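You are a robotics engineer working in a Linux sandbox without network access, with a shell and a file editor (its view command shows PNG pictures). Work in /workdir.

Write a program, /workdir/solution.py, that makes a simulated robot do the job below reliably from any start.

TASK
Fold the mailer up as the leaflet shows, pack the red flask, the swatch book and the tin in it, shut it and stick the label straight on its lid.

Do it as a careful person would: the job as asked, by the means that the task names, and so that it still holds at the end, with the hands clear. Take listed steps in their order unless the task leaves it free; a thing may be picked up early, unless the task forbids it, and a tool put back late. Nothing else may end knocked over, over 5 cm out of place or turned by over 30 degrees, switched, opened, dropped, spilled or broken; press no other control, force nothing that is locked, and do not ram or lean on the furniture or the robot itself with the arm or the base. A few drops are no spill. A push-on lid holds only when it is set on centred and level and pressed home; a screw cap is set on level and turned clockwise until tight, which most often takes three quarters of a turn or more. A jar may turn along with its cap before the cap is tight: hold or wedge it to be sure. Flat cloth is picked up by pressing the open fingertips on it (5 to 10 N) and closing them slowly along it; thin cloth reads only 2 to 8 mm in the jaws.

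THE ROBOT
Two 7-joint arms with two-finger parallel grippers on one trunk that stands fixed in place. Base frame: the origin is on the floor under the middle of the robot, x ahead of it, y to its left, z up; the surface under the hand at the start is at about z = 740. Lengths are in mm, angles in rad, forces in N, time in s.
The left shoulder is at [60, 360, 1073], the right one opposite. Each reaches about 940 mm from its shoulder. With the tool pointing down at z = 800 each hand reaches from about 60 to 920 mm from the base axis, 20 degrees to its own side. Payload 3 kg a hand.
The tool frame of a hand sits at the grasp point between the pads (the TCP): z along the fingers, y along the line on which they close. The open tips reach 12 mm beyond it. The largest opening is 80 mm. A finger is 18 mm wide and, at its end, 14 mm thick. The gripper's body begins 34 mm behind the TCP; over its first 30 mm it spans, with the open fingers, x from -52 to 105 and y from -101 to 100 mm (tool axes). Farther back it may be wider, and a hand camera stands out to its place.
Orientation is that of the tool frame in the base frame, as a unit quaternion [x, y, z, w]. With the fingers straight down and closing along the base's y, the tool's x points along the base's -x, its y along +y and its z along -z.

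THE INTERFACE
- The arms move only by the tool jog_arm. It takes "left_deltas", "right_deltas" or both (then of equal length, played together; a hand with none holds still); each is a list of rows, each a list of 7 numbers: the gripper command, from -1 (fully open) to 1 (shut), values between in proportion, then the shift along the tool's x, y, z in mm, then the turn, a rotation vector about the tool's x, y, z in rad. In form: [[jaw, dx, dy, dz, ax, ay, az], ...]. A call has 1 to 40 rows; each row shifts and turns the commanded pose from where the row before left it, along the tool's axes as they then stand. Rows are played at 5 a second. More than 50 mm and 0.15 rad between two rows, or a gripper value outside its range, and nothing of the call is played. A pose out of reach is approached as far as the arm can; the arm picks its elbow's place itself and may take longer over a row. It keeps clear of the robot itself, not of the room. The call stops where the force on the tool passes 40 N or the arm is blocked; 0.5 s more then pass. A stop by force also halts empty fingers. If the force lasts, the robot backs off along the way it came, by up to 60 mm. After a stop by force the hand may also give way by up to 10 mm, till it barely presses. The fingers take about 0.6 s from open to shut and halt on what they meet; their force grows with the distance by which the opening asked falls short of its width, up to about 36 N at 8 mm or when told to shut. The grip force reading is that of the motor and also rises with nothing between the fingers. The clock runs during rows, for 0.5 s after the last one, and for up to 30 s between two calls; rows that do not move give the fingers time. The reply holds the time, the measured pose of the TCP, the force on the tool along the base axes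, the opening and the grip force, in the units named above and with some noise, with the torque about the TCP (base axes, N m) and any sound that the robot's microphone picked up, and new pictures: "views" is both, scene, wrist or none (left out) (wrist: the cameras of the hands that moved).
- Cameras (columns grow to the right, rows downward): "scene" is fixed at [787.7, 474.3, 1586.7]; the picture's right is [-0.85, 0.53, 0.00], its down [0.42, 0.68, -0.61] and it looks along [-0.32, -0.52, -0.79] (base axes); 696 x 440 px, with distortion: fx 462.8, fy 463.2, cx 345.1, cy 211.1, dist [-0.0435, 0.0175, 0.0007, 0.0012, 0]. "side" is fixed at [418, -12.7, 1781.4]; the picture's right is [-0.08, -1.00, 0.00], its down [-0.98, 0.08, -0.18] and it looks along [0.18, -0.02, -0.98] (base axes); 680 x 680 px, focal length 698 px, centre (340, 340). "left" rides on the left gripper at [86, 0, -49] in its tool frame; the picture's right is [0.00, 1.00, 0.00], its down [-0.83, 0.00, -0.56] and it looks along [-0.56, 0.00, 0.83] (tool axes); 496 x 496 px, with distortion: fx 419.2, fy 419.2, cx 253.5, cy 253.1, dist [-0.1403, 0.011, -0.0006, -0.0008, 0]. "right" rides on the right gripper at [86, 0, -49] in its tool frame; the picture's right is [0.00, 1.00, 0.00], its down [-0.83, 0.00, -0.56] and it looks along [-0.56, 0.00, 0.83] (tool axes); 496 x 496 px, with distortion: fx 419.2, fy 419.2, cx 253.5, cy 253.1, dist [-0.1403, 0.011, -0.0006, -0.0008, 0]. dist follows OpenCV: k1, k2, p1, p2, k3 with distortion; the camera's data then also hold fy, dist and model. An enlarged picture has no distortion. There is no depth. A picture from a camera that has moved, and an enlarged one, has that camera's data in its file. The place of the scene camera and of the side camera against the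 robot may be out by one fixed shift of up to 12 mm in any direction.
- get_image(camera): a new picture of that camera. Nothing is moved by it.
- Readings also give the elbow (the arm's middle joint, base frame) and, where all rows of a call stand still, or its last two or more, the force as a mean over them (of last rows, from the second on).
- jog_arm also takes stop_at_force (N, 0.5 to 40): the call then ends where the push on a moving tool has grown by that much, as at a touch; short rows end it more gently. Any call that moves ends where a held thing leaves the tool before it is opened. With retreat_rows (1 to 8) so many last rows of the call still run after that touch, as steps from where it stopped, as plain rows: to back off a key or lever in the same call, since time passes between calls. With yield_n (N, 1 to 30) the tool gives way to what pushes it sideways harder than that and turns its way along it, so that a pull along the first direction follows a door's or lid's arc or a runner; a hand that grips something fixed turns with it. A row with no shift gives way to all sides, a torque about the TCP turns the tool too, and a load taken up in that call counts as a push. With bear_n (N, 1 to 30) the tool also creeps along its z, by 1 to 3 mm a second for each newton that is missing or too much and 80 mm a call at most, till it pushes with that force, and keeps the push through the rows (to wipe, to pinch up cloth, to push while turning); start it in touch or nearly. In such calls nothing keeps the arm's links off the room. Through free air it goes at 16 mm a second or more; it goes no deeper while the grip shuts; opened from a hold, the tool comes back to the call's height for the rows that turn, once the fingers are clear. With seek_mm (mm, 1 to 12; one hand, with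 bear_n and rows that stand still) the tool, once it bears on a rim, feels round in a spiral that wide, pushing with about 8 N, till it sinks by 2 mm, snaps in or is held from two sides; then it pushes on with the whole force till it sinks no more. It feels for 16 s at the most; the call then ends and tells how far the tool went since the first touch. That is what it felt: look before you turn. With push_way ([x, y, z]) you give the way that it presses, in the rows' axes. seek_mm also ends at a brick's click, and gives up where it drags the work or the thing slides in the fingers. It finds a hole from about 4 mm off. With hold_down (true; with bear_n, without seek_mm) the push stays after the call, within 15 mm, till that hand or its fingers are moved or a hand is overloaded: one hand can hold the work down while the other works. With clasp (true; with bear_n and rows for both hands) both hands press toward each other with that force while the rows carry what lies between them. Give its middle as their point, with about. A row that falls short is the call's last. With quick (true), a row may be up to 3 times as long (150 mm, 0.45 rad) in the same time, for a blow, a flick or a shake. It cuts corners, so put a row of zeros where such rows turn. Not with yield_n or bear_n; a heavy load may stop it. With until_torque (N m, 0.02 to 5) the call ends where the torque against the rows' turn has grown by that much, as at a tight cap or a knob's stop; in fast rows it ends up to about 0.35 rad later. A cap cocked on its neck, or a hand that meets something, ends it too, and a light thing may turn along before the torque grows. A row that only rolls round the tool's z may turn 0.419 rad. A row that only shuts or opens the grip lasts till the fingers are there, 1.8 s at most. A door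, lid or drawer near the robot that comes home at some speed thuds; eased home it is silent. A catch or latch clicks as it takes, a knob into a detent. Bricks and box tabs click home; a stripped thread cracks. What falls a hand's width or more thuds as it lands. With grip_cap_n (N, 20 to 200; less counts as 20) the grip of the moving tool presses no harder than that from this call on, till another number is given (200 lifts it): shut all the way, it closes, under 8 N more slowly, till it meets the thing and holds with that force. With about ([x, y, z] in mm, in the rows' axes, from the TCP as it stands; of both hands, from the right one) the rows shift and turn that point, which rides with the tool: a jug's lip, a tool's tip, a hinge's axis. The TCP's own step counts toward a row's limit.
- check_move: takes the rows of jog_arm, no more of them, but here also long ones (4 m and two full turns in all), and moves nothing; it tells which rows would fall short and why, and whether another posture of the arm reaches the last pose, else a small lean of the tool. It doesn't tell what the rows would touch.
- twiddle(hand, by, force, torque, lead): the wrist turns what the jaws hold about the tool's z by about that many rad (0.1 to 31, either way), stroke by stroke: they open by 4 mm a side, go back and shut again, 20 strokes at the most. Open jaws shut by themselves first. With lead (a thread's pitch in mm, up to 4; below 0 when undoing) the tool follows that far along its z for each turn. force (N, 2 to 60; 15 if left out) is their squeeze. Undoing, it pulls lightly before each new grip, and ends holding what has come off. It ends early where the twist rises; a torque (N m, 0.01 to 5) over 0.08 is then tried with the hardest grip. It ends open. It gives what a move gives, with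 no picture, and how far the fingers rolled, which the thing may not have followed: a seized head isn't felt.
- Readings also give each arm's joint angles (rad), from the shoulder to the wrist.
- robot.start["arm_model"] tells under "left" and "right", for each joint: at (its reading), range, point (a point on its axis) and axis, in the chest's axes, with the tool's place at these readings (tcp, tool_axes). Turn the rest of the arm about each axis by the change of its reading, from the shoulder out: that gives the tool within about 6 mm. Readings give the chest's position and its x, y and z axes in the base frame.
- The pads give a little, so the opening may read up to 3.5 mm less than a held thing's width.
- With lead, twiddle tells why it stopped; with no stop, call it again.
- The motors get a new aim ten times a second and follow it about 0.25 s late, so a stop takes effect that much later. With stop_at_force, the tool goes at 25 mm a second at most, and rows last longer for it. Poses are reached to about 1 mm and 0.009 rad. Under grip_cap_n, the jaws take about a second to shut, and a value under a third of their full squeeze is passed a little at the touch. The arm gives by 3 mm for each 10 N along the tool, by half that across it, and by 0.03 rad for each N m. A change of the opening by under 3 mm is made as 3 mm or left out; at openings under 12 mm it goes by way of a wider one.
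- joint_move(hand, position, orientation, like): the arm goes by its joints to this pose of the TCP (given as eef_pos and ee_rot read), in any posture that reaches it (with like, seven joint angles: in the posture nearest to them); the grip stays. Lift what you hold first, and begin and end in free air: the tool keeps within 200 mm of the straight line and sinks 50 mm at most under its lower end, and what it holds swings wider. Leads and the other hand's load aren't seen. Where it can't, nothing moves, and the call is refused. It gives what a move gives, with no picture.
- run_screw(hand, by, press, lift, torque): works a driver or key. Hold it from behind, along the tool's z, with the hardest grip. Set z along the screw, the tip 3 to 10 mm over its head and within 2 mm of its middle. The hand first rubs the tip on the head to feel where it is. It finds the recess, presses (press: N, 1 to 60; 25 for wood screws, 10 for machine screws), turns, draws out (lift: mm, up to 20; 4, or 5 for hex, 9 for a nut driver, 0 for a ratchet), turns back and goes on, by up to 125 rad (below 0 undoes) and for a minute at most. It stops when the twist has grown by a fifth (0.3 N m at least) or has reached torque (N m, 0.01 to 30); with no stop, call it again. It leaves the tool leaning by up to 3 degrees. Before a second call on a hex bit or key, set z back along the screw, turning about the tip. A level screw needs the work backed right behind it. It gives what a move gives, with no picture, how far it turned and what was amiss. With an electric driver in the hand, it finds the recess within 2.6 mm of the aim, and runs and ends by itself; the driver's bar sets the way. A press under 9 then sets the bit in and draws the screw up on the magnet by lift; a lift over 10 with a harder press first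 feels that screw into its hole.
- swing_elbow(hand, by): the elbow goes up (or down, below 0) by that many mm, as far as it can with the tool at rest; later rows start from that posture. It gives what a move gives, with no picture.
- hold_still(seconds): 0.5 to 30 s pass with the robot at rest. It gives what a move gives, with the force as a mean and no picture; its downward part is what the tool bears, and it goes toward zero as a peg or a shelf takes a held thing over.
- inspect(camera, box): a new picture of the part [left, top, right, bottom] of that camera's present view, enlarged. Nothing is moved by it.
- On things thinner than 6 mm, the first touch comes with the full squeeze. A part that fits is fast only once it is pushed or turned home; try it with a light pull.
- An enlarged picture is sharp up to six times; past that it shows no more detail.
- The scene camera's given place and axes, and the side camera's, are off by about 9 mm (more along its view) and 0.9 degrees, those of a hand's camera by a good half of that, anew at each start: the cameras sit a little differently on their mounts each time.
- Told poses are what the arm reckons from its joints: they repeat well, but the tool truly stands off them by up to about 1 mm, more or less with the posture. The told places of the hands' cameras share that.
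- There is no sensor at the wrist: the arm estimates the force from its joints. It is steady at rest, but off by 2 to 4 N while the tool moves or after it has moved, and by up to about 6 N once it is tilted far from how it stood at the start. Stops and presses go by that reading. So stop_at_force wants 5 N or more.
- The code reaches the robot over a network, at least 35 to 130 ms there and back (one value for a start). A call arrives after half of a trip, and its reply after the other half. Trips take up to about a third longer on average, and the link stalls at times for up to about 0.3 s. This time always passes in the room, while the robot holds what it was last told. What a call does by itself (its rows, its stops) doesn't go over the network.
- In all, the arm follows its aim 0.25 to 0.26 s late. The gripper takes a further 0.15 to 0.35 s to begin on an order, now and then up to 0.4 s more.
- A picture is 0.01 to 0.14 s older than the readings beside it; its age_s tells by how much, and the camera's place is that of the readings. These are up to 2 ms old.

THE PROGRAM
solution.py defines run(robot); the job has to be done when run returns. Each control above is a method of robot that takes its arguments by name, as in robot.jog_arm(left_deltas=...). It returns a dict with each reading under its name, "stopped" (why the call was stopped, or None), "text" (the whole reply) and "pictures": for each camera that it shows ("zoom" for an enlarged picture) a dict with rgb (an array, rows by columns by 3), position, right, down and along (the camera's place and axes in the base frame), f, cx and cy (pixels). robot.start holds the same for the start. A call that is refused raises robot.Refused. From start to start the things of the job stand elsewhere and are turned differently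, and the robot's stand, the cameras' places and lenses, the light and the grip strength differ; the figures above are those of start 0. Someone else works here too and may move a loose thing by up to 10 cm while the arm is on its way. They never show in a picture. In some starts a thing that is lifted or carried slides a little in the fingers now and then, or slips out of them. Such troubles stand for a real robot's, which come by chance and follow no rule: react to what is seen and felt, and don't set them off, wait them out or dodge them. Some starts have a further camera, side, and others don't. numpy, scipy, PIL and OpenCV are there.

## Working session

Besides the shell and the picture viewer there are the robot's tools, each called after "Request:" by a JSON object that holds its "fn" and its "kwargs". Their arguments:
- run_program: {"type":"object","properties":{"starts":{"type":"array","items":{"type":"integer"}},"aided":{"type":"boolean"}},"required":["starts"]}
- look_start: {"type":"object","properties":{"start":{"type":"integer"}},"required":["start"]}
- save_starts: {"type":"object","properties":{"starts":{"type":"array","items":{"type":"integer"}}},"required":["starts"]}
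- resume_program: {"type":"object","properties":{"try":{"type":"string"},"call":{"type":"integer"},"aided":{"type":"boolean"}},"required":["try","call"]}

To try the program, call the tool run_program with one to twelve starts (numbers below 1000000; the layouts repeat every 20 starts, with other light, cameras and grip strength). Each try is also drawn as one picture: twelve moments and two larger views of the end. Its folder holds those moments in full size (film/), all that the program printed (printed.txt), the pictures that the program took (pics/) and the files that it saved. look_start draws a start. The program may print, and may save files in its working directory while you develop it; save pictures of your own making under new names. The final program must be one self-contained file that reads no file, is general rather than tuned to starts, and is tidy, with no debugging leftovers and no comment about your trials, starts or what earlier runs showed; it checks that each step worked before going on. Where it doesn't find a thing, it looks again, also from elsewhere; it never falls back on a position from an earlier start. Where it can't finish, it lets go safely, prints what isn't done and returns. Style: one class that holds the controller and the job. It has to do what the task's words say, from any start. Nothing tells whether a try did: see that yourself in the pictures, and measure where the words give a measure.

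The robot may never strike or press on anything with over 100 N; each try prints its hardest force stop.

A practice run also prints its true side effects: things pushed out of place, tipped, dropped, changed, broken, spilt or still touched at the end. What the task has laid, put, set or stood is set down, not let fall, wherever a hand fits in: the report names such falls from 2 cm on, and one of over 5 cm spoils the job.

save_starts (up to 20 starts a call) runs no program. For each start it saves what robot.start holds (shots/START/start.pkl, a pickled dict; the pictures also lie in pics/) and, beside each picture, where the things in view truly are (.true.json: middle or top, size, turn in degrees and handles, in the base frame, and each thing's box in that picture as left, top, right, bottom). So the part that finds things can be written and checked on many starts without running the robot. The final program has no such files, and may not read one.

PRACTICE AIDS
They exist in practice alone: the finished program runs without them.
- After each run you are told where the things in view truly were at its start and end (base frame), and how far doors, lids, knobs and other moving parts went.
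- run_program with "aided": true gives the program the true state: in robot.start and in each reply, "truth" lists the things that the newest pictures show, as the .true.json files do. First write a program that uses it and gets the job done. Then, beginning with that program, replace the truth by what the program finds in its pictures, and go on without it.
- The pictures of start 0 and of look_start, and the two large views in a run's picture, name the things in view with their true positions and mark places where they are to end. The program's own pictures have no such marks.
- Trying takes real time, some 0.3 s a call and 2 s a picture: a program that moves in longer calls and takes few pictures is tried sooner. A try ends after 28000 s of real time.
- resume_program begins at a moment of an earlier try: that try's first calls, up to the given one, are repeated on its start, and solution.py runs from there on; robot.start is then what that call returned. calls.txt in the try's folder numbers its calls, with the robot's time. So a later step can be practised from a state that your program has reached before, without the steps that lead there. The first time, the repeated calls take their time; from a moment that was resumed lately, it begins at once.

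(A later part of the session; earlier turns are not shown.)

```bash
cd /workdir; cat src/45_poses.py src/50_motion.py
```

```text
# ---------------------------------------------------------------------- poses in the mailer's frame

LID_CHAIN = ((56.5, 1.5), (55, 109.5, 48))             # back wall, lid and tuck, seen along X
SIDE_CHAIN = ((93.2, 1.5), (55, 7, 53))                # outer wall, its top and lining, seen along Y
OPEN_LID = pose((0, 57.3, 56.5), turn("x", -13))       # the lid at rest on the finished walls


def on_chain(chain, angles, distance):
    """The point that far along a chain of panels, and the normal of the outer face there."""
    point, slope = vec(*chain[0]), 0
    for length, angle in zip(chain[1], angles):
        slope += angle
        point = point + min(length, distance) * vec(cos(slope), sin(slope))
        distance -= length
        if distance <= 1e-6:
            break
    return point, vec(sin(slope), -cos(slope))


def toward(side):
    """The yaw of the mailer's X on that side."""
    return 90 - 90 * side


def touching(point, rotation, part):
    """The pose that brings a part of the tool to a point."""
    return pose(np.asarray(point, float) - rotation @ np.asarray(part, float), rotation)


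def floor_press(x, y, z, yaw, lean):
    return pose((x, y, z), upright(yaw, -lean))


def front_finger(x, rotation, y, z):
    """The open hand with the lowest outer corner of its rear finger at x, y and z."""
    tip = touching((x, y, z), rotation, (0, 54 * np.sign(rotation[1, 1]), TIP))
    return raised(tip, 9 * abs(rotation[2, 0]))


def tuck_edge(side, back, lid, tuck, squeeze):
    """The shut fingers' side against the free edge of the tuck."""
    (y, z), normal = on_chain(LID_CHAIN, (back, lid, tuck), 212.5)
    return pose((0, y + 1.5 * normal[0] + 14 - squeeze, z - 1.5 + TIP), upright(toward(side)))


def behind_lid(y, z, lean=28):
    """The shut fingers' tip at y and z, leaning away from the box."""
    return touching((0, y, z), upright(90, -lean), (-7, 0, TIP))


def lid_swing(angle, radius=None):
    """The shut fingers under the tuck, at an angle round the foot of the back wall."""
    radius = radius or np.interp(angle, (6, 25, 60, 90, 105), (210, 209, 206, 200, 198))
    return behind_lid(56.5 + radius * cos(angle) - 18 * sin(20), 1.5 + radius * sin(angle) - 18 * cos(20), 20)


def back_push(angle):
    point, normal = on_chain(LID_CHAIN, (angle,), 45)
    return behind_lid(*(point + 1.5 * normal), np.interp(angle, (90, 160), (28, 24)))


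def back_hold(y, z):
    return floor_press(0, y, z, -90, 24)


def wall_grip(side, y, z, x=55):
    """Astride the front wall, leaning out to that side."""
    return pose((side * x, y, z), turn("x", 2.5) @ upright(toward(side), -18))


def tipped(side, angle):
    """How the box moves as it is tipped onto that side."""
    hinge = vec(side * 93, 0, 1.5)
    return raised(touching(hinge, turn("y", side * angle), hinge), min(2.5, angle / 2))


def inner_finger(side, point, opening, forward=0, outward=0):
    """The camera to the front, and the tip of the finger that is nearer the middle at a point."""
    rotation = turn("y", side * outward) @ upright(-90, -forward)
    return touching(vec(side, 1, 1) * point, rotation, (0, side * (opening / 2 + 7), TIP)), opening


def ear_push(side, end, wall, angle, gap=0, radius=None):
    """A fingertip on the outside of the ear at the front (end -1) or back (end 1) wall."""
    radius = radius or np.interp(angle, (40, 70), (42, 37))
    forward, outward = (30, np.interp(angle, (10, 70), (12, 0))) if end > 0 else (0, 0)
    off = 1.5 + gap + 9 * abs(cos(angle)) + 12 * sin(angle) + forward / 3 * max(0, cos(angle))
    point = (vec(90.5, end * (56.5 + 42 * cos(wall)), 29) + radius * vec(cos(angle), -end * sin(angle), 0)
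             + off * vec(sin(angle), end * cos(angle), 0))
    return inner_finger(side, point, 80, forward, outward)


def flap_edge(side, wall, squeeze, outward):
    """The shut fingers' side against the free edge of a straight side flap."""
    point, normal = on_chain(SIDE_CHAIN, (wall, 0, 0), 115)
    x, z = (point + 1.5 * normal + (10 - squeeze) * vec(cos(outward), -sin(outward))
            - 18 * vec(sin(outward), cos(outward)))
    return inner_finger(side, (x, 0, z), 0, 0, outward)


def flap_face(side, wall, top, lining, along, opening):
    """The inner fingertip on the outer face of the lining."""
    point, normal = on_chain(SIDE_CHAIN, (wall, top, lining), 62 + along)
    x, z = point + 1.5 * normal + 7 * vec(cos(22), -sin(22))
    return inner_finger(side, (x, 0, z), opening, 0, 22)


def flap_pinch(side, x, z, opening, outward):
    """The jaws over the rolled side, with the outer pad's tip at x and z."""
    x, z = vec(x, z) - (opening + 7) * vec(cos(outward), -sin(outward))
    return inner_finger(side, (x, 0, z), opening, 0, outward)


def astride(side, z):
    return pose((side * 89.2, 0, z), upright(-90))


def level(side, point, tilt, part=(-9, 0, TIP)):
    """The hand coming from that side, tilted from the vertical, with its camera up."""
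    return touching(point, upright(toward(-side), tilt), part)


def tuck_grip(side, bend=0, above=0, x=5):
    return OPEN_LID @ pose((0, 0, 109.5), turn("x", bend)) @ pose((side * x, 0, 25 + above), upright(toward(side), -8))


def wing_push(side, angle, opening=40, gap=0, radius=36, tilt=75, height=68):
    """The front fingertip on the outside of a wing of the open lid."""
    x, y = (vec(82.5, 0) + radius * vec(cos(angle), -sin(angle))
            + (1.5 + gap + 7 * abs(cos(angle))) * vec(sin(angle), cos(angle)))
    return OPEN_LID @ level(side, (side * x, y + 7 + opening / 2, height), tilt, (9, 0, TIP)), opening


def tuck_push(angle, gap=0):
    """The front fingertip on the outside of the tuck."""
    point, normal = on_chain(LID_CHAIN, (90, -13, angle), 201.5)
    y, z = point + (1.5 + gap + 7 * abs(normal[0])) * normal
    return pose((-5, y + 37, z + TIP), upright(0)), 60


def lid_push(lid, along, opening, gap=0):
    """The rear fingertip on the outside of the lid."""
    point, normal = on_chain(LID_CHAIN, (90, lid), 55 + along)
    y, z = point + 1.5 * normal
    return pose((0, y + gap - opening / 2, z + TIP), upright(0)), opening


def lid_straddle(lid, tuck, opening):
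    """The rear fingertip on the lid and the front one on the tuck."""
    crease, normal = on_chain(LID_CHAIN, (90, lid, tuck), 164.501)
    tips = [lid_push(lid, along, opening) for along in np.arange(20, 105, 0.25)]
    return min(tips, key=lambda t: abs((t[0][1:3, 3] - (opening / 2, TIP) - crease) @ normal - 1.5))


def label_grip(side, slant, y, z, pitch, opening):
    """Coming from one side, with the label's free end at y and z on the lower pad.

    The frame is the label's, at its free end; the pads slope by pitch.
    """
    rotation = turn("x", -pitch) @ turn("z", side * slant) @ np.array([[-side, 0, 0], [0, 0, 1], [0, side, 0]])
    normal, down = vec(0, sin(pitch), cos(pitch)), vec(0, cos(pitch), -sin(pitch))
    point = vec(0, y, z) + normal * opening / 2 + down * (15 - TIP * cos(slant) - 9 * sin(slant))
    return pose(point, rotation), opening


# The main poses that a hand goes through in a piece of work; its posture is chosen by them.

def back_paths(side):
    return ([back_hold(-25, 100), back_hold(-36, 17)],
            [raised(tuck_edge(side, 0, 0, 0, -12), 60), tuck_edge(side, 0, 0, 0, 0), lid_swing(6, 222),
             *map(lid_swing, (35, 70, 88, 102, 70, 40)), behind_lid(240, 30), behind_lid(136, 10),
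             back_push(100), back_push(155)])


def ear_path(side, end):
    return [ear_push(side, end, 80, angle) for angle in (0, 40, 90, 140)]


def tipping_path(side):
    return [tipped(side, angle) @ wall_grip(-side, -57.7, 36) for angle in (0, 30, 62, 30, 0)]


def side_path(side):
    return [flap_edge(side, 22, -14, 15), flap_edge(side, 70, 3, 22), flap_pinch(side, 102, 46, 56, 22),
            flap_pinch(side, 97, 27, 28, -8), astride(side, 25)]


def wing_path(side):
    return [wing_push(side, 0, gap=15, radius=110, tilt=45, height=110), wing_push(side, 0, gap=15, radius=70),
            wing_push(side, 80), wing_push(side, 161, 14.4)]


class MailerJob:
    """The controller of both arms and the job itself."""

    tries = 4                                            # how often a step is tried

    def __init__(self, robot):
        self.robot = robot
        self.state = dict(robot.start)
        self.aim = {h: self.measured(h) for h in HANDS}
        self.jaws = {h: self.state[h + "_opening"] for h in HANDS}
        self.arms = {h: self.build_arm(h) for h in HANDS}
        self.mount = {h: np.zeros(6) for h in HANDS}     # how each camera sits off its told place
        self.place = np.zeros(3)                         # x, y and yaw of the mailer
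        self.angles = dict.fromkeys(CREASES, 0.0)
        self.tint = {}                                   # the table's colour in each camera
        self.things = {}                                 # x, y and yaw of what lies on the table
        self.last_hand, self.holder = "left", None       # the hand that moved last, and that holds the mailer
        self.clicked, self.troubled = False, False
        self.edge, self.room = None, None                # the table's front edge and its free room

    # ------------------------------------------------------------------ a model of the arms

    def measured(self, hand):
        return pose(self.state[hand + "_eef_pos"],
                    Rotation.from_quat(self.state[hand + "_ee_rot"]).as_matrix())

    def posture(self, hand):
        """The arm's joint angles, as a list of one posture."""
        return np.array([self.state[hand + "_joint angles"]], float)

    def build_arm(self, hand):
        """The joints of an arm, and balls that fill its links."""
        model, chest = self.robot.start["arm_model"][hand], vec(*self.state["chest position"])
        points, axes = np.array(model["point"]) + chest, np.array(model["axis"], float)
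        axes /= np.linalg.norm(axes, axis=1)[:, None]
        twists, ranges = np.zeros((7, 1, 4, 4)), np.array(model["range"], float)
        twists[:, 0, :3, :3], twists[:, 0, :3, 3] = np.cross(np.eye(3), axes[:, None]), np.cross(points, axes)
        ranges[3, 0] = STRETCHED
        tool = pose(np.array(model["tcp"]) + chest, spin(rotvec(np.array(model["tool_axes"]).T)))
        inward, forward, up = SIDE[hand] * axes[5], SIDE[hand] * axes[4], -tool[:3, 2]
        wrist, flange = points[4], points[6]
        rods = [(2, points[0], points[2], 62),
                (3, points[3] - 45 * axes[3], points[3] + 45 * axes[3], 60),
                (4, wrist - 384 * forward, wrist - 230 * forward, 56),
                (4, wrist - 220 * forward + 30 * inward, wrist + 80 * inward, 50),
                (5, wrist, flange + 107 * up, 50), (5, flange + 112 * up, flange + 20 * up, 46)]
        rods += [(6, apply(tool, a), apply(tool, b), radius) for a, b, radius in HAND_RODS]
        balls = np.array([(link, *middle, radius) for link, a, b, radius in rods for middle in
                          np.linspace(a, b, int(np.linalg.norm(b - a) / 25) + 2)])
        return {"rest": np.array(model["at"]), "ranges": ranges, "points": points, "axes": axes, "twists": twists,
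                "tool": tool, "links": balls[:, 0].astype(int), "middles": balls[:, 1:4], "radii": balls[:, 4]}

    def links(self, hand, postures):
        """For each posture: how far each link is moved from where the arm's model has it."""
        angles, twists = (postures - self.arms[hand]["rest"]).T[..., None, None], self.arms[hand]["twists"]
        steps = np.eye(4) + np.sin(angles) * twists + (1 - np.cos(angles)) * (twists @ twists)
        return np.stack(list(itertools.accumulate(steps, np.matmul)), axis=1)

    def balls(self, hand, postures):
        """For each posture: the middles of the balls that fill the arm."""
        frames = self.links(hand, postures)[:, self.arms[hand]["links"], :3]
        return np.einsum("knij,nj->kni", frames[..., :3], self.arms[hand]["middles"]) + frames[..., 3]

    def follow(self, hand, goal, postures):
        """The postures after the least move that takes the tool to a nearby pose, and which get there."""
        arm = self.arms[hand]
        for _ in range(12):
            frames = self.links(hand, postures)
            tools = frames[:, -1] @ arm["tool"]
            errors = np.hstack([(goal[:3, 3] - tools[:, :3, 3]) / 300,
                                rotvec(goal[:3, :3] @ tools[:, :3, :3].swapaxes(1, 2))])
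            there = np.abs(errors).max(axis=1) < 0.01
            if there.all():
                break
            axes, points = (np.einsum("knij,nj->kni", frames[..., :3, :3], arm[k]) for k in ("axes", "points"))
            slopes = np.dstack([np.cross(axes, tools[:, None, :3, 3] - frames[..., :3, 3] - points) / 300, axes])
            steps = slopes @ np.linalg.solve(slopes.swapaxes(1, 2) @ slopes + 1e-4 * np.eye(6), errors[..., None])
            postures = postures + steps[..., 0] * 0.2 / np.abs(steps).max(axis=1).clip(0.2)
        return postures, there

    def leeway(self, hand, postures):
        """For each posture: how far the joints are from their ends and the wrist from the table; 1 is ample."""
        arm = self.arms[hand]
        spare = np.minimum(postures - arm["ranges"][:, 0], arm["ranges"][:, 1] - postures).min(axis=1)
        height = (self.balls(hand, postures)[..., 2] - arm["radii"])[:, arm["links"] < 6].min(axis=1) - TABLE
        return np.minimum((spare - 0.03) / 0.32, (height - 8) / 30)

    def arm_gap(self, hand, postures, others):
        """For each posture and each of the other arm: how far they are apart; hands may come nearer."""
        mine, theirs = self.balls(hand, postures), self.balls(OTHER[hand], others)
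        radii = self.arms[hand]["radii"] - 18 * (self.arms[hand]["links"] > 4)
        gaps = cdist(mine.reshape(-1, 3), theirs.reshape(-1, 3)).reshape(*mine.shape[:2], *theirs.shape[:2])
        return (gaps - radii[:, None, None] - radii).min(axis=(1, 3))

    def postures_for(self, hand, tool):
        """Postures that reach a pose, with the elbow in many places."""
        postures, low = np.array(ramp(ELBOWS, (7, 7, 7))), self.arms[hand]["ranges"][6, 0]
        for goal in self.route(hand, self.parked(hand), tool)[1::2] + [tool]:
            postures, _ = self.follow(hand, goal, postures)
        postures[:, 6] = low + (postures[:, 6] - low) % (2 * np.pi)
        return postures

    def rehearse(self, hand, path, others):
        """Postures over the start of a path and at its end, and their strain beside each of the other arm's."""
        def strain(share):
            return np.where(share > 0, 200 * (1 - share).clip(0) ** 2, np.inf)

        path = [only_pose(step) for step in path]
        top = over(path[0])
        starts = postures = self.postures_for(hand, top)
        leeway, gap = np.ones(len(starts)), np.full((len(starts), len(others)), np.inf)
        for goal in [top, between(top, path[0], 0.35), between(top, path[0], 0.7), *path]:
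            postures, there = self.follow(hand, goal, postures)
            leeway = np.minimum(leeway, there * self.leeway(hand, postures))
            starts, postures, gap, leeway = (values[leeway > 0] for values in (starts, postures, gap, leeway))
            if not len(starts):
                break
            gap = np.minimum(gap, self.arm_gap(hand, postures, others))
        return starts, postures, strain(leeway)[:, None] + strain((gap - 10) / 50)

    def plan(self, hand, path, then=()):
        """The least strain of a path, and the postures to begin it in, the best first.

        then lists paths that the other hand takes while this one stays at the end of its own.
        """
        starts, ends, strains = self.rehearse(hand, path, self.posture(OTHER[hand]))
        strains = strains[:, 0] + 2 * np.abs(starts - self.posture(hand)).max(axis=1) + 3 * np.abs(starts[:, 2])
        for later in then:
            if len(starts):
                strains += self.rehearse(OTHER[hand], later, ends)[2].min(axis=0, initial=np.inf)
        return strains.min(initial=np.inf), starts[np.argsort(strains)[:np.isfinite(strains).sum()]]

    def choose(self, options, failure):
        """The best choice among options (cost, hand, path, then, choice); after trouble, others get a chance."""
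        best, choice = np.inf, None
        for cost, *work, option in sorted(options, key=lambda option: option[0]):
            if cost + 10 < best:
                cost += self.plan(*work)[0] + self.troubled * np.random.uniform(0, 40)
                best, choice = (cost, option) if cost < best else (best, choice)
        if choice is None:
            raise RuntimeError(failure)
        return choice

    # ------------------------------------------------------------------ moving

    def call(self, control, **arguments):
        reply = getattr(self.robot, control)(**arguments)
        self.state.update(reply)
        self.clicked |= any("heard" in line and "click" in line for line in reply.get("text", "").splitlines())
        return reply

    def cut(self, hand, path, mm, rad):
        """Cuts a path into steps (pose, opening) that are mm and rad apart at the most."""
        steps = [(self.aim[hand], self.jaws[hand])]
        for goal in path:
            start, before = steps[-1]
            goal, opening = goal if isinstance(goal, tuple) else (goal, before)
            count = int(max(np.divide(apart(start, goal), (mm, rad))) - 1e-6) + 1
            steps += [(between(start, goal, part), before + part * (opening - before))
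                      for part in np.arange(1, count + 1) / count]
        return steps[1:]

    def rows(self, hand, steps):
        rows, start = [], self.aim[hand]
        for goal, opening in steps:
            step, start = np.linalg.inv(start) @ goal, goal
            rows.append([float(v) for v in (np.clip(1 - opening / 40, -1, 1), *step[:3, 3], *rotvec(step[:3, :3]))])
        return rows

    def move(self, hand, path=None, opening=None, frame=np.eye(4), mm=40, rad=0.14, wait=0, loaded=False):
        """Moves a hand to a step or along a path of them; the jaws go to opening as it sets off.

        It goes on past a few poses that are out of reach and, unless the hand is loaded, where card
        slides out of the fingers.  Any other stop raises RuntimeError.
        """
        path = [self.aim[hand]] if path is None else posed(frame, path)
        self.jaws[hand], self.last_hand = self.jaws[hand] if opening is None else opening, hand
        steps, other, hitches = self.cut(hand, path, mm, rad), OTHER[hand], 0
        steps += steps[-1:] * wait
        while steps:
            reply = self.call("jog_arm", **{hand + "_deltas": self.rows(hand, steps[:40])})
            stopped, row = reply["stopped"], re.search(r"(?:stopped in|the arm can:) row (\d+)", reply["text"])
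            done = min(int(row[1]) if row else 40, len(steps))
            (self.aim[hand], self.jaws[hand]), steps = steps[done - 1], steps[done - bool(stopped):]
            if not (stopped or row):
                continue
            self.aim[hand], hitches = self.measured(hand), hitches + 1
            if stopped:
                held, self.aim[other] = self.aim[other], self.measured(other)
                if loaded or "left the tool" not in stopped:
                    raise RuntimeError(stopped)
                if self.distance(other, held) > 2:
                    self.move(other, held, mm=2)
            if hitches > 4:
                raise RuntimeError("a path is out of reach")
            steps = self.cut(hand, steps, mm + 0.01, rad + 0.001)
        if self.distance(hand, path[-1]) > 20:
            self.aim[hand] = self.measured(hand)
            raise RuntimeError("a pose is out of reach")

    def distance(self, hand, step):
        return apart(self.measured(hand), only_pose(step))[0]

    def work(self, hand, path, opening=None, **options):
        """Like move, with the poses in the mailer's frame."""
        self.move(hand, path, opening, on_table(*self.place), **options)

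    def grip(self, hand, opening):
        """Opens or shuts the jaws; returns how far apart they end."""
        self.move(hand, opening=opening, wait=4)
        return self.state[hand + "_opening"]

    def dwell(self, seconds):
        """Keeps a crease bent, so that it springs back less."""
        self.call("hold_still", seconds=seconds)

    def route(self, hand, start, goal):
        """A way from pose to pose that turns the wrist the way its last joint allows."""
        def tilt_and_yaw(frame):
            fingers = frame[:3, 2]
            axis = np.cross((0, 0, -1), fingers)
            tilt = axis / (np.linalg.norm(axis) + 1e-9) * np.arccos(np.clip(-fingers[2], -1, 1))
            stop = heading(frame[:3, 3] - self.arms[hand]["points"][0]) + 45 * SIDE[hand]
            return np.r_[frame[:3, 3], tilt, stop + (heading(spin(-tilt) @ frame[:3, 0]) - stop) % 360]

        a, b = tilt_and_yaw(start), tilt_and_yaw(goal)
        count = int(np.linalg.norm((b - a) / vec(120, 120, 120, 0.4, 0.4, 0.4, 24))) + 1
        return [pose(k[:3], spin(k[3:6]) @ upright(k[6])) for k in np.linspace(a, b, count + 1)[1:]]

    def travel(self, hand, path, opening=None, then=(), frame=np.eye(4)):
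        """Goes up, across in the posture that suits a path best, and down to that path's first step."""
        path = posed(frame, path)
        top, opening = over(only_pose(path[0])), path[0][1] if isinstance(path[0], tuple) else opening
        postures = self.plan(hand, path, [posed(frame, later) for later in then])[1]
        postures = postures if len(postures) else self.plan(hand, path[:1])[1]
        if self.aim[hand][2, 3] < TRAVEL_HEIGHT - 1:
            self.move(hand, over(self.aim[hand]), mm=48)
        for like in postures[:6:2]:
            with contextlib.suppress(self.robot.Refused):
                reply = self.call("joint_move", hand=hand, position=top[:3, 3].tolist(), like=like.tolist(),
                                  orientation=Rotation.from_matrix(top[:3, :3]).as_quat().tolist())
                self.aim[hand], self.last_hand = top, hand
                if reply["stopped"]:
                    self.aim = {h: self.measured(h) for h in HANDS}
                    raise RuntimeError(reply["stopped"])
                break
        else:
            self.move(hand, self.route(hand, self.aim[hand], top), mm=48)
        if only_pose(path[0])[2, 3] < TRAVEL_HEIGHT or opening not in (None, self.jaws[hand]):
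            self.move(hand, only_pose(path[0]), opening, mm=48)

    def go(self, hand, path, opening=None, then=()):
        """Like travel, with the poses in the mailer's frame."""
        self.travel(hand, path, opening, then, on_table(*self.place))

    def feel(self, hand, start, way, reach=12):
        """How far a hand goes from a pose along a way, both in the mailer's frame, until it is held back."""
        direction, lags = turn("z", self.place[2]) @ way, []
        for distance in range(reach):
            self.work(hand, pose(distance * vec(*way)) @ start, mm=3, wait=1)
            lags.append((self.aim[hand] - self.measured(hand))[:3, 3] @ direction)
            if lags[-1] - lags[0] > 1.9:
                return distance - (lags[-1] - lags[0])
        raise RuntimeError("nothing is felt where it is expected")

    def park(self, *hands):
        for hand in sorted(hands, key=lambda hand: hand != self.last_hand):
            if self.distance(hand, self.parked(hand)) > 20:
                self.travel(hand, self.parked(hand))

    @staticmethod
    def parked(hand):
        return pose((480, -500 * SIDE[hand], TABLE + 290), upright(180))

    def withdraw(self):
        """Lets go and brings both hands clear, the one that moved last first."""
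        hands, self.holder = (self.last_hand, OTHER[self.last_hand]), None
        for hand in hands:
            if self.measured(hand)[2, 3] < TRAVEL_HEIGHT - 60:
                with contextlib.suppress(RuntimeError):
                    if self.state[hand + "_opening"] > 1.5:
                        self.grip(hand, min(80, self.state[hand + "_opening"] + 14))
                with contextlib.suppress(RuntimeError):
                    self.move(hand, self.aim[hand] @ pose((0, 0, -30)), mm=5)
        for hand in hands * 3:
            try:
                self.park(hand)
            except RuntimeError:
                away = (self.measured(hand) - self.measured(OTHER[hand]))[:3, 3] * (1, 1, 0)
                with contextlib.suppress(RuntimeError):
                    self.move(hand, pose(40 * away / (np.linalg.norm(away) + 1)) @ self.aim[hand], mm=10)
```

```bash
cd /workdir; cat src/15_const.py src/30_model.py src/35_things.py src/40_zones.py src/60_see.py
```

```text
# Rods (end, end, radius) that fill a hand, in the tool frame.
HAND_RODS = [((0, -72, -62), (0, 72, -62), 31), ((88, 0, -62), (30, 0, -90), 20),
             ((0, -65, -125), (0, 65, -125), 26), ((0, 0, 0), (0, 0, -40), 14)]


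def box_outline(x0, x1, y0, y1):
    return [(x0, y0), (x1, y0), (x1, y1), (x0, y1)]


# The mailer's panels: parent, a point of the crease, the way out from the crease, and the outline.
PANELS = {
    "floor": (None, (0, 0), (0, 1), box_outline(-93.25, 93.25, -56.5, 56.5)),
    "front": ("floor", (0, -56.5), (0, -1), box_outline(-90.5, 90.5, -111.5, -56.5)),
    "back": ("floor", (0, 56.5), (0, 1), box_outline(-90.5, 90.5, 56.5, 111.5)),
    "lid": ("back", (0, 111.5), (0, 1), box_outline(-82.5, 82.5, 111.5, 221)),
    "tuck": ("lid", (0, 221), (0, 1), [(-77.5, 221), (77.5, 221), (77.5, 251), (72.2, 263.7),
                                       (59.5, 269.5), (-59.5, 269.5), (-72.2, 263.7), (-77.5, 251)]),
}
EAR = [(90.5, 59), (142.5, 59), (142.5, 93), (118, 107.6), (90.5, 109.5)]
WING = [(82.5, 114), (95, 118), (108, 127.5), (121, 147), (128, 162), (128, 199), (82.5, 214)]
for _hand, _s in SIDE.items():
    for _name, _parent, _x, _flip, _outline in (
            ("wing", "lid", 82.5, 1, WING), ("front ear", "front", 90.5, -1, EAR),
            ("back ear", "back", 90.5, 1, EAR), ("wall", "floor", 93.25, 1, box_outline(93.25, 148.3, -58, 58)),
            ("top", _hand + " wall", 148.3, 1, box_outline(148.3, 155.2, -54, 54)),
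            ("lining", _hand + " top", 155.2, 1, [(155.2, -54), (208.5, -50.5), (208.5, 50.5), (155.2, 54)])):
        PANELS[f"{_hand} {_name}"] = (_parent, (_s * _x, 0), (_s, 0),
                                      [(_s * x, _flip * y) for x, y in _outline])


def panel_frames(angles):
    """Where each panel is moved to, in the mailer's frame, by the creases' angles."""
    frames = {"floor": np.eye(4)}
    for name in CREASES:
        parent, (x, y), (dx, dy), _ = PANELS[name]
        rotation, hinge = spin(np.radians(angles[name]) * vec(dy, -dx, 0)), vec(x, y, CARD / 2)
        frames[name] = frames[parent] @ pose(hinge - rotation @ hinge, rotation)
    return np.array(list(frames.values()))


def sample_panels():
    """The panels' corners and points along their edges: rows of panel, point and edge direction."""
    corners, edges = [], []
    for index, (_, _, _, outline) in enumerate(PANELS.values()):
        ring = np.array(outline, float)
        for a, b in zip(ring, np.roll(ring, -1, axis=0)):
            length = np.linalg.norm(b - a)
            count = int(length / 5) + 1
            for z in (0, CARD):
                corners.append((index, *a, z))
                edges += [(index, *(a + (b - a) * (k + 0.5) / count), z, *(b - a) / length, 0)
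                          for k in range(count)]
    return np.array(corners), np.array(edges)


CREASES = list(PANELS)[1:]
CORNERS, EDGES = sample_panels()


def placed(samples, place, angles, along=0):
    """Samples of the panels in the base frame, moved by along in their edges' direction."""
    frames = (on_table(*place) @ panel_frames(angles))[samples[:, 0].astype(int)]
    points = samples[:, 1:4] + along * samples[:, -3:]
    return np.einsum("nij,nj->ni", frames[:, :3, :3], points) + frames[:, :3, 3]


def project(camera, points):
    """Pixels of points for a camera given as (pose, focal length)."""
    frame, focal = camera
    local = (np.asarray(points, float) - frame[:3, 3]) @ frame[:3, :3]
    return CANVAS / 2 + focal * local[..., :2] / np.maximum(local[..., 2:], 15)


def fill_hull(mask, pixels, scale=1):
    corners = np.round(16 * ((pixels + 0.5) * scale - 0.5)).astype(np.int32)
    cv2.fillConvexPoly(mask, cv2.convexHull(corners), 1, cv2.LINE_8, 4)


def silhouette(camera, place, angles, scale):
    pixels = project(camera, placed(CORNERS, place, angles))
    mask = np.zeros((int(CANVAS * scale),) * 2, np.uint8)
    for part in np.split(pixels, np.flatnonzero(np.diff(CORNERS[:, 0])) + 1):
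        fill_hull(mask, part, scale)
    return mask


def pick_pixels(image, pixels, outside=0, how=cv2.INTER_LINEAR):
    pixels = np.asarray(pixels, np.float32)
    return cv2.remap(image, pixels[..., 0], pixels[..., 1], how, borderValue=outside)


def seen_from_above(image, camera, frame, half_x, half_y, step, outside=0):
    """The picture laid on the plane of frame: rows along its x, columns along its y."""
    x, y = np.meshgrid(np.arange(-half_x, half_x + step / 2, step),
                       np.arange(-half_y, half_y + step / 2, step), indexing="ij")
    return pick_pixels(image, project(camera, apply(frame, np.dstack([x, y, 0 * x]))), outside)



def warmth(rgb):
    red, _, blue = cv2.split(rgb)
    return np.clip((red - blue) / (red + blue + 0.1) / 0.3 - 0.9, 0, 1)


def blueness(rgb):
    red, _, blue = cv2.split(rgb)
    return np.clip((blue - red - 0.05) / 0.2, 0, 1)


def whiteness(rgb):
    return np.log(np.clip(rgb[..., 1], 0.65, None))


LIKE = 0.65                            # the least likeness at which a thing counts as found
ITEMS = {"red flask": (22, 46), "swatch book": (16, 44), "tin": (24, 24)}    # half width and length
GRASP_HEIGHT = {"red flask": 18, "swatch book": 17, "tin": 19}
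PLACE_IN_BOX = {"red flask": (-31, 26.5), "swatch book": (37, 26.5), "tin": (3, 34)}    # X and height of the tool

# How a thing looks from above: its colour, the height of its outline, and patches of that colour
# (half width, from and to along its length, level), the first of them being its surroundings.
LOOKS = {
    "red flask": (warmth, 13, [(31, -55, 55, 0), (22, -46, 27, 1), (8, 27, 46, 1), (10, -36, 20, 0.6)]),
    "swatch book": (whiteness, 16, [(25, -53, 53, 0), (16, -44, 44, 1), (5, -37, 37, 0.2)]),
    "tin": (blueness, 17, [(33, -33, 33, 0), (24, -24, 24, 1), (12, -12, 12, 0.4)]),
    "label": (whiteness, 75, [(42, -50, 54, 0), (42, -7, 54, -0.6), (28, -38, 38, 1), (21, -32, -5, 0.2), (21, -5, 30, 0.5)]),
}


def best_match(name, image, yaws, step):
    """Likeness, offset from the image's middle and yaw of the best match of a thing's look."""
    count, best = int(68 / step), (-1, None, None)
    u, v = np.mgrid[-count:count + 1, -count:count + 1].astype(np.float32) * step
    for yaw in yaws:
        x, y = cos(yaw) * u + sin(yaw) * v, cos(yaw) * v - sin(yaw) * u
        x, y = (np.hypot(x, y), 0 * y) if name == "tin" else (np.abs(x), y)
        pattern, mask = np.zeros_like(u), np.zeros_like(u)
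        for half, start, end, level in LOOKS[name][2]:
            share = np.clip(np.minimum(half - x, np.minimum(y - start, end - y)) / step + 0.5, 0, 1)
            pattern, mask = pattern + share * (level - pattern), np.maximum(mask, share)
        mask /= mask.sum()
        pattern -= (pattern * mask).sum()
        spread = cv2.filter2D(image ** 2, -1, mask) - cv2.filter2D(image, -1, mask) ** 2
        likeness = cv2.filter2D(image, -1, pattern * mask) / np.sqrt((spread + 0.005) * (pattern ** 2 * mask).sum())
        likeness = likeness[count:-count, count:-count]
        at = np.unravel_index(likeness.argmax(), likeness.shape)
        if likeness[at] > best[0]:
            best = (likeness[at], (np.array(at) - (np.array(likeness.shape) - 1) / 2) * step, yaw)
    return best


# The map of the table.
CELL, MAP_HALF, MAP_FRAME = 5, (500, 750), on_table(550, 0, 0)
MAP = np.dstack(np.meshgrid(np.arange(50, 1051, CELL), np.arange(-750, 751, CELL), TABLE, indexing="ij"))

# Zones that the mailer or the hands take up: X from and to, Y from and to, and the lowest height.
BLANK = [(-143, 143, -112, 112, 0), (-211, 211, -58, 58, 0), (-128, 128, 112, 215, 0), (-78, 78, 215, 270, 0)]
FRONT_ZONE = BLANK + [(-45, 45, -232, -112, 0)]
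BACK_ZONE = [(-22, 22, 270, 425, 0), (-110, 110, 130, 400, 30), (-105, 105, -175, -20, 30)]
CARRY_ZONE = [(-80, 80, -160, 45, 55), (-170, 170, -75, -40, 55)]
EAR_ZONE = [(140, 245, 30, 95, 0), (80, 300, -175, 90, 30)]
SIDE_ZONE = EAR_ZONE + [(200, 255, -20, 20, 0), (95, 345, -125, 50, 30), (95, 300, 50, 125, 30)]
CLOSING_ZONE = [(-460, -95, -110, 110, 40), (-460, 460, -45, 195, 85)]


def footprint(name):
    """The rectangle that a thing stands on, and its height; the label's is that of its feeder."""
    if name == "label":
        return -62, 62, -38, 106, 80
    return -ITEMS[name][0], ITEMS[name][0], -ITEMS[name][1], ITEMS[name][1], 20


def discs(zone, side=1):
    """Discs (x, y, height, radius) that cover a zone, mirrored to that side."""
    def middles(low, high):
        count = int((high - low) / 25) + 1
        return low + (np.arange(count) + 0.5) * (high - low) / count

    return np.array([(side * x, y, z, 13) for x0, x1, y0, y1, z in zone
                     for x in middles(x0, x1) for y in middles(y0, y1)])


def shifted(spots, places):
    """The discs as they lie for each of many places (x, y, yaw)."""
    x, y, yaw = np.reshape(places, (-1, 3)).T[..., None]
    u, v, height, radius = spots.T
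    return np.stack(np.broadcast_arrays(x + cos(yaw) * u - sin(yaw) * v, y + sin(yaw) * u + cos(yaw) * v,
                                        height, radius), axis=-1).astype(np.float32)


def grid(*axes):
    return np.stack(np.meshgrid(*axes), axis=-1).reshape(-1, len(axes)).astype(float)


def hand_discs(tool, opening):
    """Discs that cover the fingers, body and camera of a hand."""
    parts = [(0, sign * (opening / 2 + 8), z, 10) for sign in (-1, 1) for z in (2, -16)]
    parts += [(0, y, -58, 24) for y in np.linspace(-80, 80, 7)] + [(90, 0, -66, 20), (-40, 0, -64, 18)]
    parts += [(0, 0, z, 52) for z in (-130, -190, -250)]
    points, radii = apply(tool, np.array(parts)[:, :3]), np.array(parts)[:, 3]
    return np.column_stack([points[:, :2], points[:, 2] - TABLE - radii, radii])

    # ------------------------------------------------------------------ seeing the mailer

    def snap(self, hand):
        """A picture from a hand, undistorted and balanced so that the table is grey."""
        shot = self.call("get_image", camera=hand)["pictures"][hand]
        focal = shot["f"]
        lens = np.array([[focal, 0, shot["cx"]], [0, shot.get("fy", focal), shot["cy"]], [0, 0, 1]])
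        plain = np.array([[focal, 0, CANVAS / 2], [0, focal, CANVAS / 2], [0, 0, 1]])
        maps = cv2.initUndistortRectifyMap(lens, np.array(shot.get("dist", np.zeros(5)), float), None,
                                           plain, (CANVAS, CANVAS), cv2.CV_32FC1)
        raw = shot["rgb"].astype(np.float32)
        if hand not in self.tint:
            light = raw[raw[..., 1] >= np.median(raw[..., 1])] + 1
            self.tint[hand] = np.median(light / light[:, 1:2], axis=0)
        raw /= self.tint[hand] * np.percentile(raw[..., 1], 80)
        rgb = cv2.remap(raw, *maps, cv2.INTER_LINEAR, borderMode=cv2.BORDER_REPLICATE)
        red, green, blue = cv2.split(rgb)
        axes = np.column_stack([shot[k] for k in ("right", "down", "along")])
        view = {"hand": hand, "rgb": rgb, "focal": focal, "told": pose(shot["position"], spin(rotvec(axes))),
                "card": (red - blue) / (red + blue + 0.1) / CARD_HUE}
        hidden = 1 - cv2.remap(np.ones(raw.shape[:2], np.uint8), *maps, cv2.INTER_NEAREST)
        self.hide_robot(view, hidden)
        view["hidden"] = cv2.dilate(hidden, np.ones((7, 7), np.uint8))
        view["card"][cv2.blur(red - 1.9 * green, (3, 3)) > 0.05] = 0
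        return view

    def camera(self, view, mount=None):
        mount = self.mount[view["hand"]] if mount is None else mount
        return view["told"] @ pose(mount[:3], spin(np.radians(mount[3:]))), view["focal"]

    def hide_robot(self, view, mask):
        """Marks the parts of a picture that show the fingers or the other arm."""
        camera, other = self.camera(view), OTHER[view["hand"]]
        for hand in HANDS:
            gap = self.state[hand + "_opening"] / 2
            for sign in (-1, 1):
                finger = [(x, sign * (gap + y), z) for x in (-12, 12)
                          for y, z in ((-2, 14), (17, 14), (-2, -40), (30, -40))]
                corners = apply(self.measured(hand), finger)
                if np.all((corners - camera[0][:3, 3]) @ camera[0][:3, 2] > 15):
                    fill_hull(mask, project(camera, corners))
        middles, radii = self.balls(other, self.posture(other))[0], self.arms[other]["radii"]
        depths = (middles - camera[0][:3, 3]) @ camera[0][:3, 2]
        for pixel, depth, radius in zip(project(camera, middles), depths, radii):
            if depth > radius:
                cv2.circle(mask, tuple(int(v) for v in pixel), int(1.15 * camera[1] * radius / depth), 1, -1)

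    def overlap(self, views, place, angles):
        """How well the mailer, so placed and folded, covers what is card and nothing else."""
        total = 0.0
        for view in views:
            if "votes" not in view:
                votes = (np.clip(view["card"], 0.25, 0.75) - 0.5) * 4 * (1 - view["hidden"])
                view["votes"] = cv2.resize(votes, None, fx=0.5, fy=0.5, interpolation=cv2.INTER_AREA)
            total += float((view["votes"] * silhouette(self.camera(view), place, angles, 0.5)).sum())
        return total

    def match_edges(self, view, camera, place, angles, reach):
        """Points on the mailer's outline, their normals, and how far out along them the card ends."""
        pixels = project(camera, placed(EDGES, place, angles))
        way = project(camera, placed(EDGES, place, angles, 1)) - pixels
        normals = way[:, ::-1] * (1, -1) / (np.linalg.norm(way, axis=1, keepdims=True) + 1e-9)
        probes = pixels[:, None] + normals[:, None] * vec(-3.5, -2, -0.7, 0.7, 2, 3.5)[:, None]
        inside = pick_pixels(silhouette(camera, place, angles, 3), 3 * probes + 1, how=cv2.INTER_NEAREST)
        flip = (inside == (0, 0, 0, 1, 1, 1)).all(axis=1)
        normals[flip] *= -1
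        usable = flip | (inside == (1, 1, 1, 0, 0, 0)).all(axis=1)
        usable &= (np.linalg.norm(way, axis=1) > 0.3) & (pick_pixels(view["hidden"], probes, 1).max(axis=1) == 0)
        index = np.flatnonzero(usable)
        if not len(index):
            return index, normals[index], pixels[index], np.zeros(0)
        steps = np.arange(-reach - 2, reach + 2.1, 0.5)
        lines = pixels[index, None] + normals[index, None] * steps[:, None]
        card = pick_pixels(view["card"], lines) - 0.5
        ends = (card[:, 4:-5] > 0) & (card[:, 5:-4] <= 0) & (card[:, :-9] > 0.15) & (card[:, 9:] < -0.1)
        ends &= pick_pixels(view["hidden"], lines, 1)[:, 9:] == 0
        found = steps[4:-5] + 0.5 * card[:, 4:-5] / np.maximum(card[:, 4:-5] - card[:, 5:-4], 1e-6)
        found = np.where(ends, found, 999)
        return index, normals[index], pixels[index], found[np.arange(len(index)), np.abs(found).argmin(axis=1)]

    def fit(self, views, slack, reaches=(12, 8, 5, 3, 3), calibrate=False):
        """Fits the mailer's outline to the pictures; returns the share of it that was found.

        slack tells how far each crease may be off.  To calibrate fits the cameras' mounts too.
        """
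        def unpack(x):
            return x[:3], dict(zip(CREASES, x[3:-12])), dict(zip(HANDS, x[-12:].reshape(2, 6)))

        def residuals(x):
            place, angles, mounts = unpack(x)
            return np.concatenate([
                ((project(self.camera(v, mounts[v["hand"]]), placed(EDGES[index], place, angles))
                  - pixels) * normals).sum(axis=1) - found
                for v, (index, normals, pixels, found) in zip(views, matches)])

        prior = np.r_[self.place, list(self.angles.values()), self.mount["left"], self.mount["right"]]
        spread = np.r_[20, 20, 8, [slack.get(c, 0) for c in CREASES], calibrate * np.tile([4, 4, 4, .4, .4, .4], 2)]
        free, x = np.flatnonzero(spread), prior.copy()
        for reach in reaches:
            place, angles, mounts = unpack(x)
            matches = [self.match_edges(v, self.camera(v, mounts[v["hand"]]), place, angles, reach) for v in views]
            error = residuals(x)
            slopes = np.column_stack([(residuals(x + 0.05 * np.eye(len(x))[k]) - error) / 0.05 for k in free])
            step = np.zeros(len(free))
            for _ in range(5):
                weights = (np.abs(error) < 99) / (1 + ((error + slopes @ step) / (0.25 * reach)) ** 2) / 3
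                step = -np.linalg.solve((slopes.T * weights) @ slopes + np.diag(spread[free] ** -2.0),
                                        (slopes.T * weights) @ error + (x - prior)[free] / spread[free] ** 2)
            x[free] += step
        self.place, self.angles, self.mount = unpack(x)
        return np.sum(np.abs(error + slopes @ step) < 1.5) / max(len(error), 60)

    def find_blank(self, views):
        """Searches the whole table for the flat blank; returns how much of it was seen."""
        step, middle, half = 6, on_table(500, 0, 0), (600, 780)
        votes = sum(seen_from_above((np.clip(v["card"], 0.25, 0.75) - 0.5) * 4 * (1 - v["hidden"]),
                                    self.camera(v), middle, *half, step) for v in views).clip(-1, 1)
        best = (-1, None)
        for yaw in range(0, 360, 6):
            shape = np.zeros((101, 101), np.uint8)
            corners = placed(CORNERS, (0, 0, yaw), dict.fromkeys(CREASES, 0))[:, 1::-1] / step + 50
            for panel in range(len(PANELS)):
                fill_hull(shape, corners[CORNERS[:, 0] == panel])
            pattern = 1.5 * shape - 0.5 * cv2.dilate(shape, np.ones((7, 7), np.uint8))
            scores = cv2.matchTemplate(votes.astype(np.float32), pattern.astype(np.float32), cv2.TM_CCORR)
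            _, score, _, (column, row) = cv2.minMaxLoc(scores / np.abs(pattern).sum())
            if score > best[0]:
                best = (score, vec(500 - half[0] + (row + 50) * step, (column + 50) * step - half[1], wrap(yaw)))
        self.place = best[1]
        return best[0]

    def search(self, views, scan):
        """The place, and the angles of the creases to scan, with which the mailer covers the card best."""
        place, angles = self.place.copy(), dict(self.angles)
        best = self.overlap(views, place, angles)
        for size in (32, 16, 8, 4, 2):
            moves = [(sign * size * move, {}) for move in np.diag([1, 1, 0.4]) for sign in (-1, 1)]
            moves += [(0, {crease: angle}) for crease, choices in scan.items() for angle in choices]
            for _ in range(6):
                before = best
                for shift, change in moves:
                    score = self.overlap(views, place + shift, {**angles, **change})
                    if score > best + 6:
                        best, place, angles = score, place + shift, {**angles, **change}
                if best == before:
                    break
        return place, angles

    def outlooks(self, hand, target, slant, distance, turns):
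        """Yields a picture from each of these directions that the hand can take up."""
        for offset in turns:
            goal = viewpoint(target, 180 + SIDE[hand] * offset, slant, distance)
            if self.plan(hand, [goal])[0] < 100 and goal[0, 3] > LOOK_LIMIT:
                self.travel(hand, goal)
                yield self.snap(hand)

    def look(self, *hands, scan=None):
        """Finds anew where the mailer lies and how it is folded; scan lists angles to try for creases."""
        scan, views = scan or {}, []
        points = placed(CORNERS, self.place, self.angles)
        target = (points.min(axis=0) + points.max(axis=0)) / 2 * (1, 1, 0.7) + (0, 0, 0.3 * TABLE)
        sources = itertools.cycle([self.outlooks(h, target, 30, 440, (65, 125, 95, 30)) for h in hands])
        for _ in range(4 * len(hands)):
            views += itertools.islice(next(sources), 1)
            if len(views) < 2:
                continue
            before = self.place, self.angles
            self.place, self.angles = self.search(views[-2:], scan)
            slack = {c: 12 if c in scan else 1.5 + 0.03 * abs(a) for c, a in self.angles.items()}
            if self.fit(views[-2:], slack, (8, 5, 3, 3)) > 0.5:
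                return
            self.place, self.angles = before
        raise RuntimeError("the mailer isn't seen as expected")

    def approach(self, hand, path, opening=None, then=()):
        """Like go, and makes sure that the mailer is still there."""
        self.go(hand, path, opening, then)
        views, before = [self.snap(hand)], self.place
        place, _ = self.search(views, {})
        gain = self.overlap(views, place, self.angles) - self.overlap(views, before, self.angles)
        if gain > 1500 and np.linalg.norm((place - before) * (1, 1, 2)) > 10:
            self.look(hand)
            if np.linalg.norm((self.place - before) * (1, 1, 2)) > 15:
                raise RuntimeError("the mailer was moved")
            self.go(hand, path, opening, then)
```

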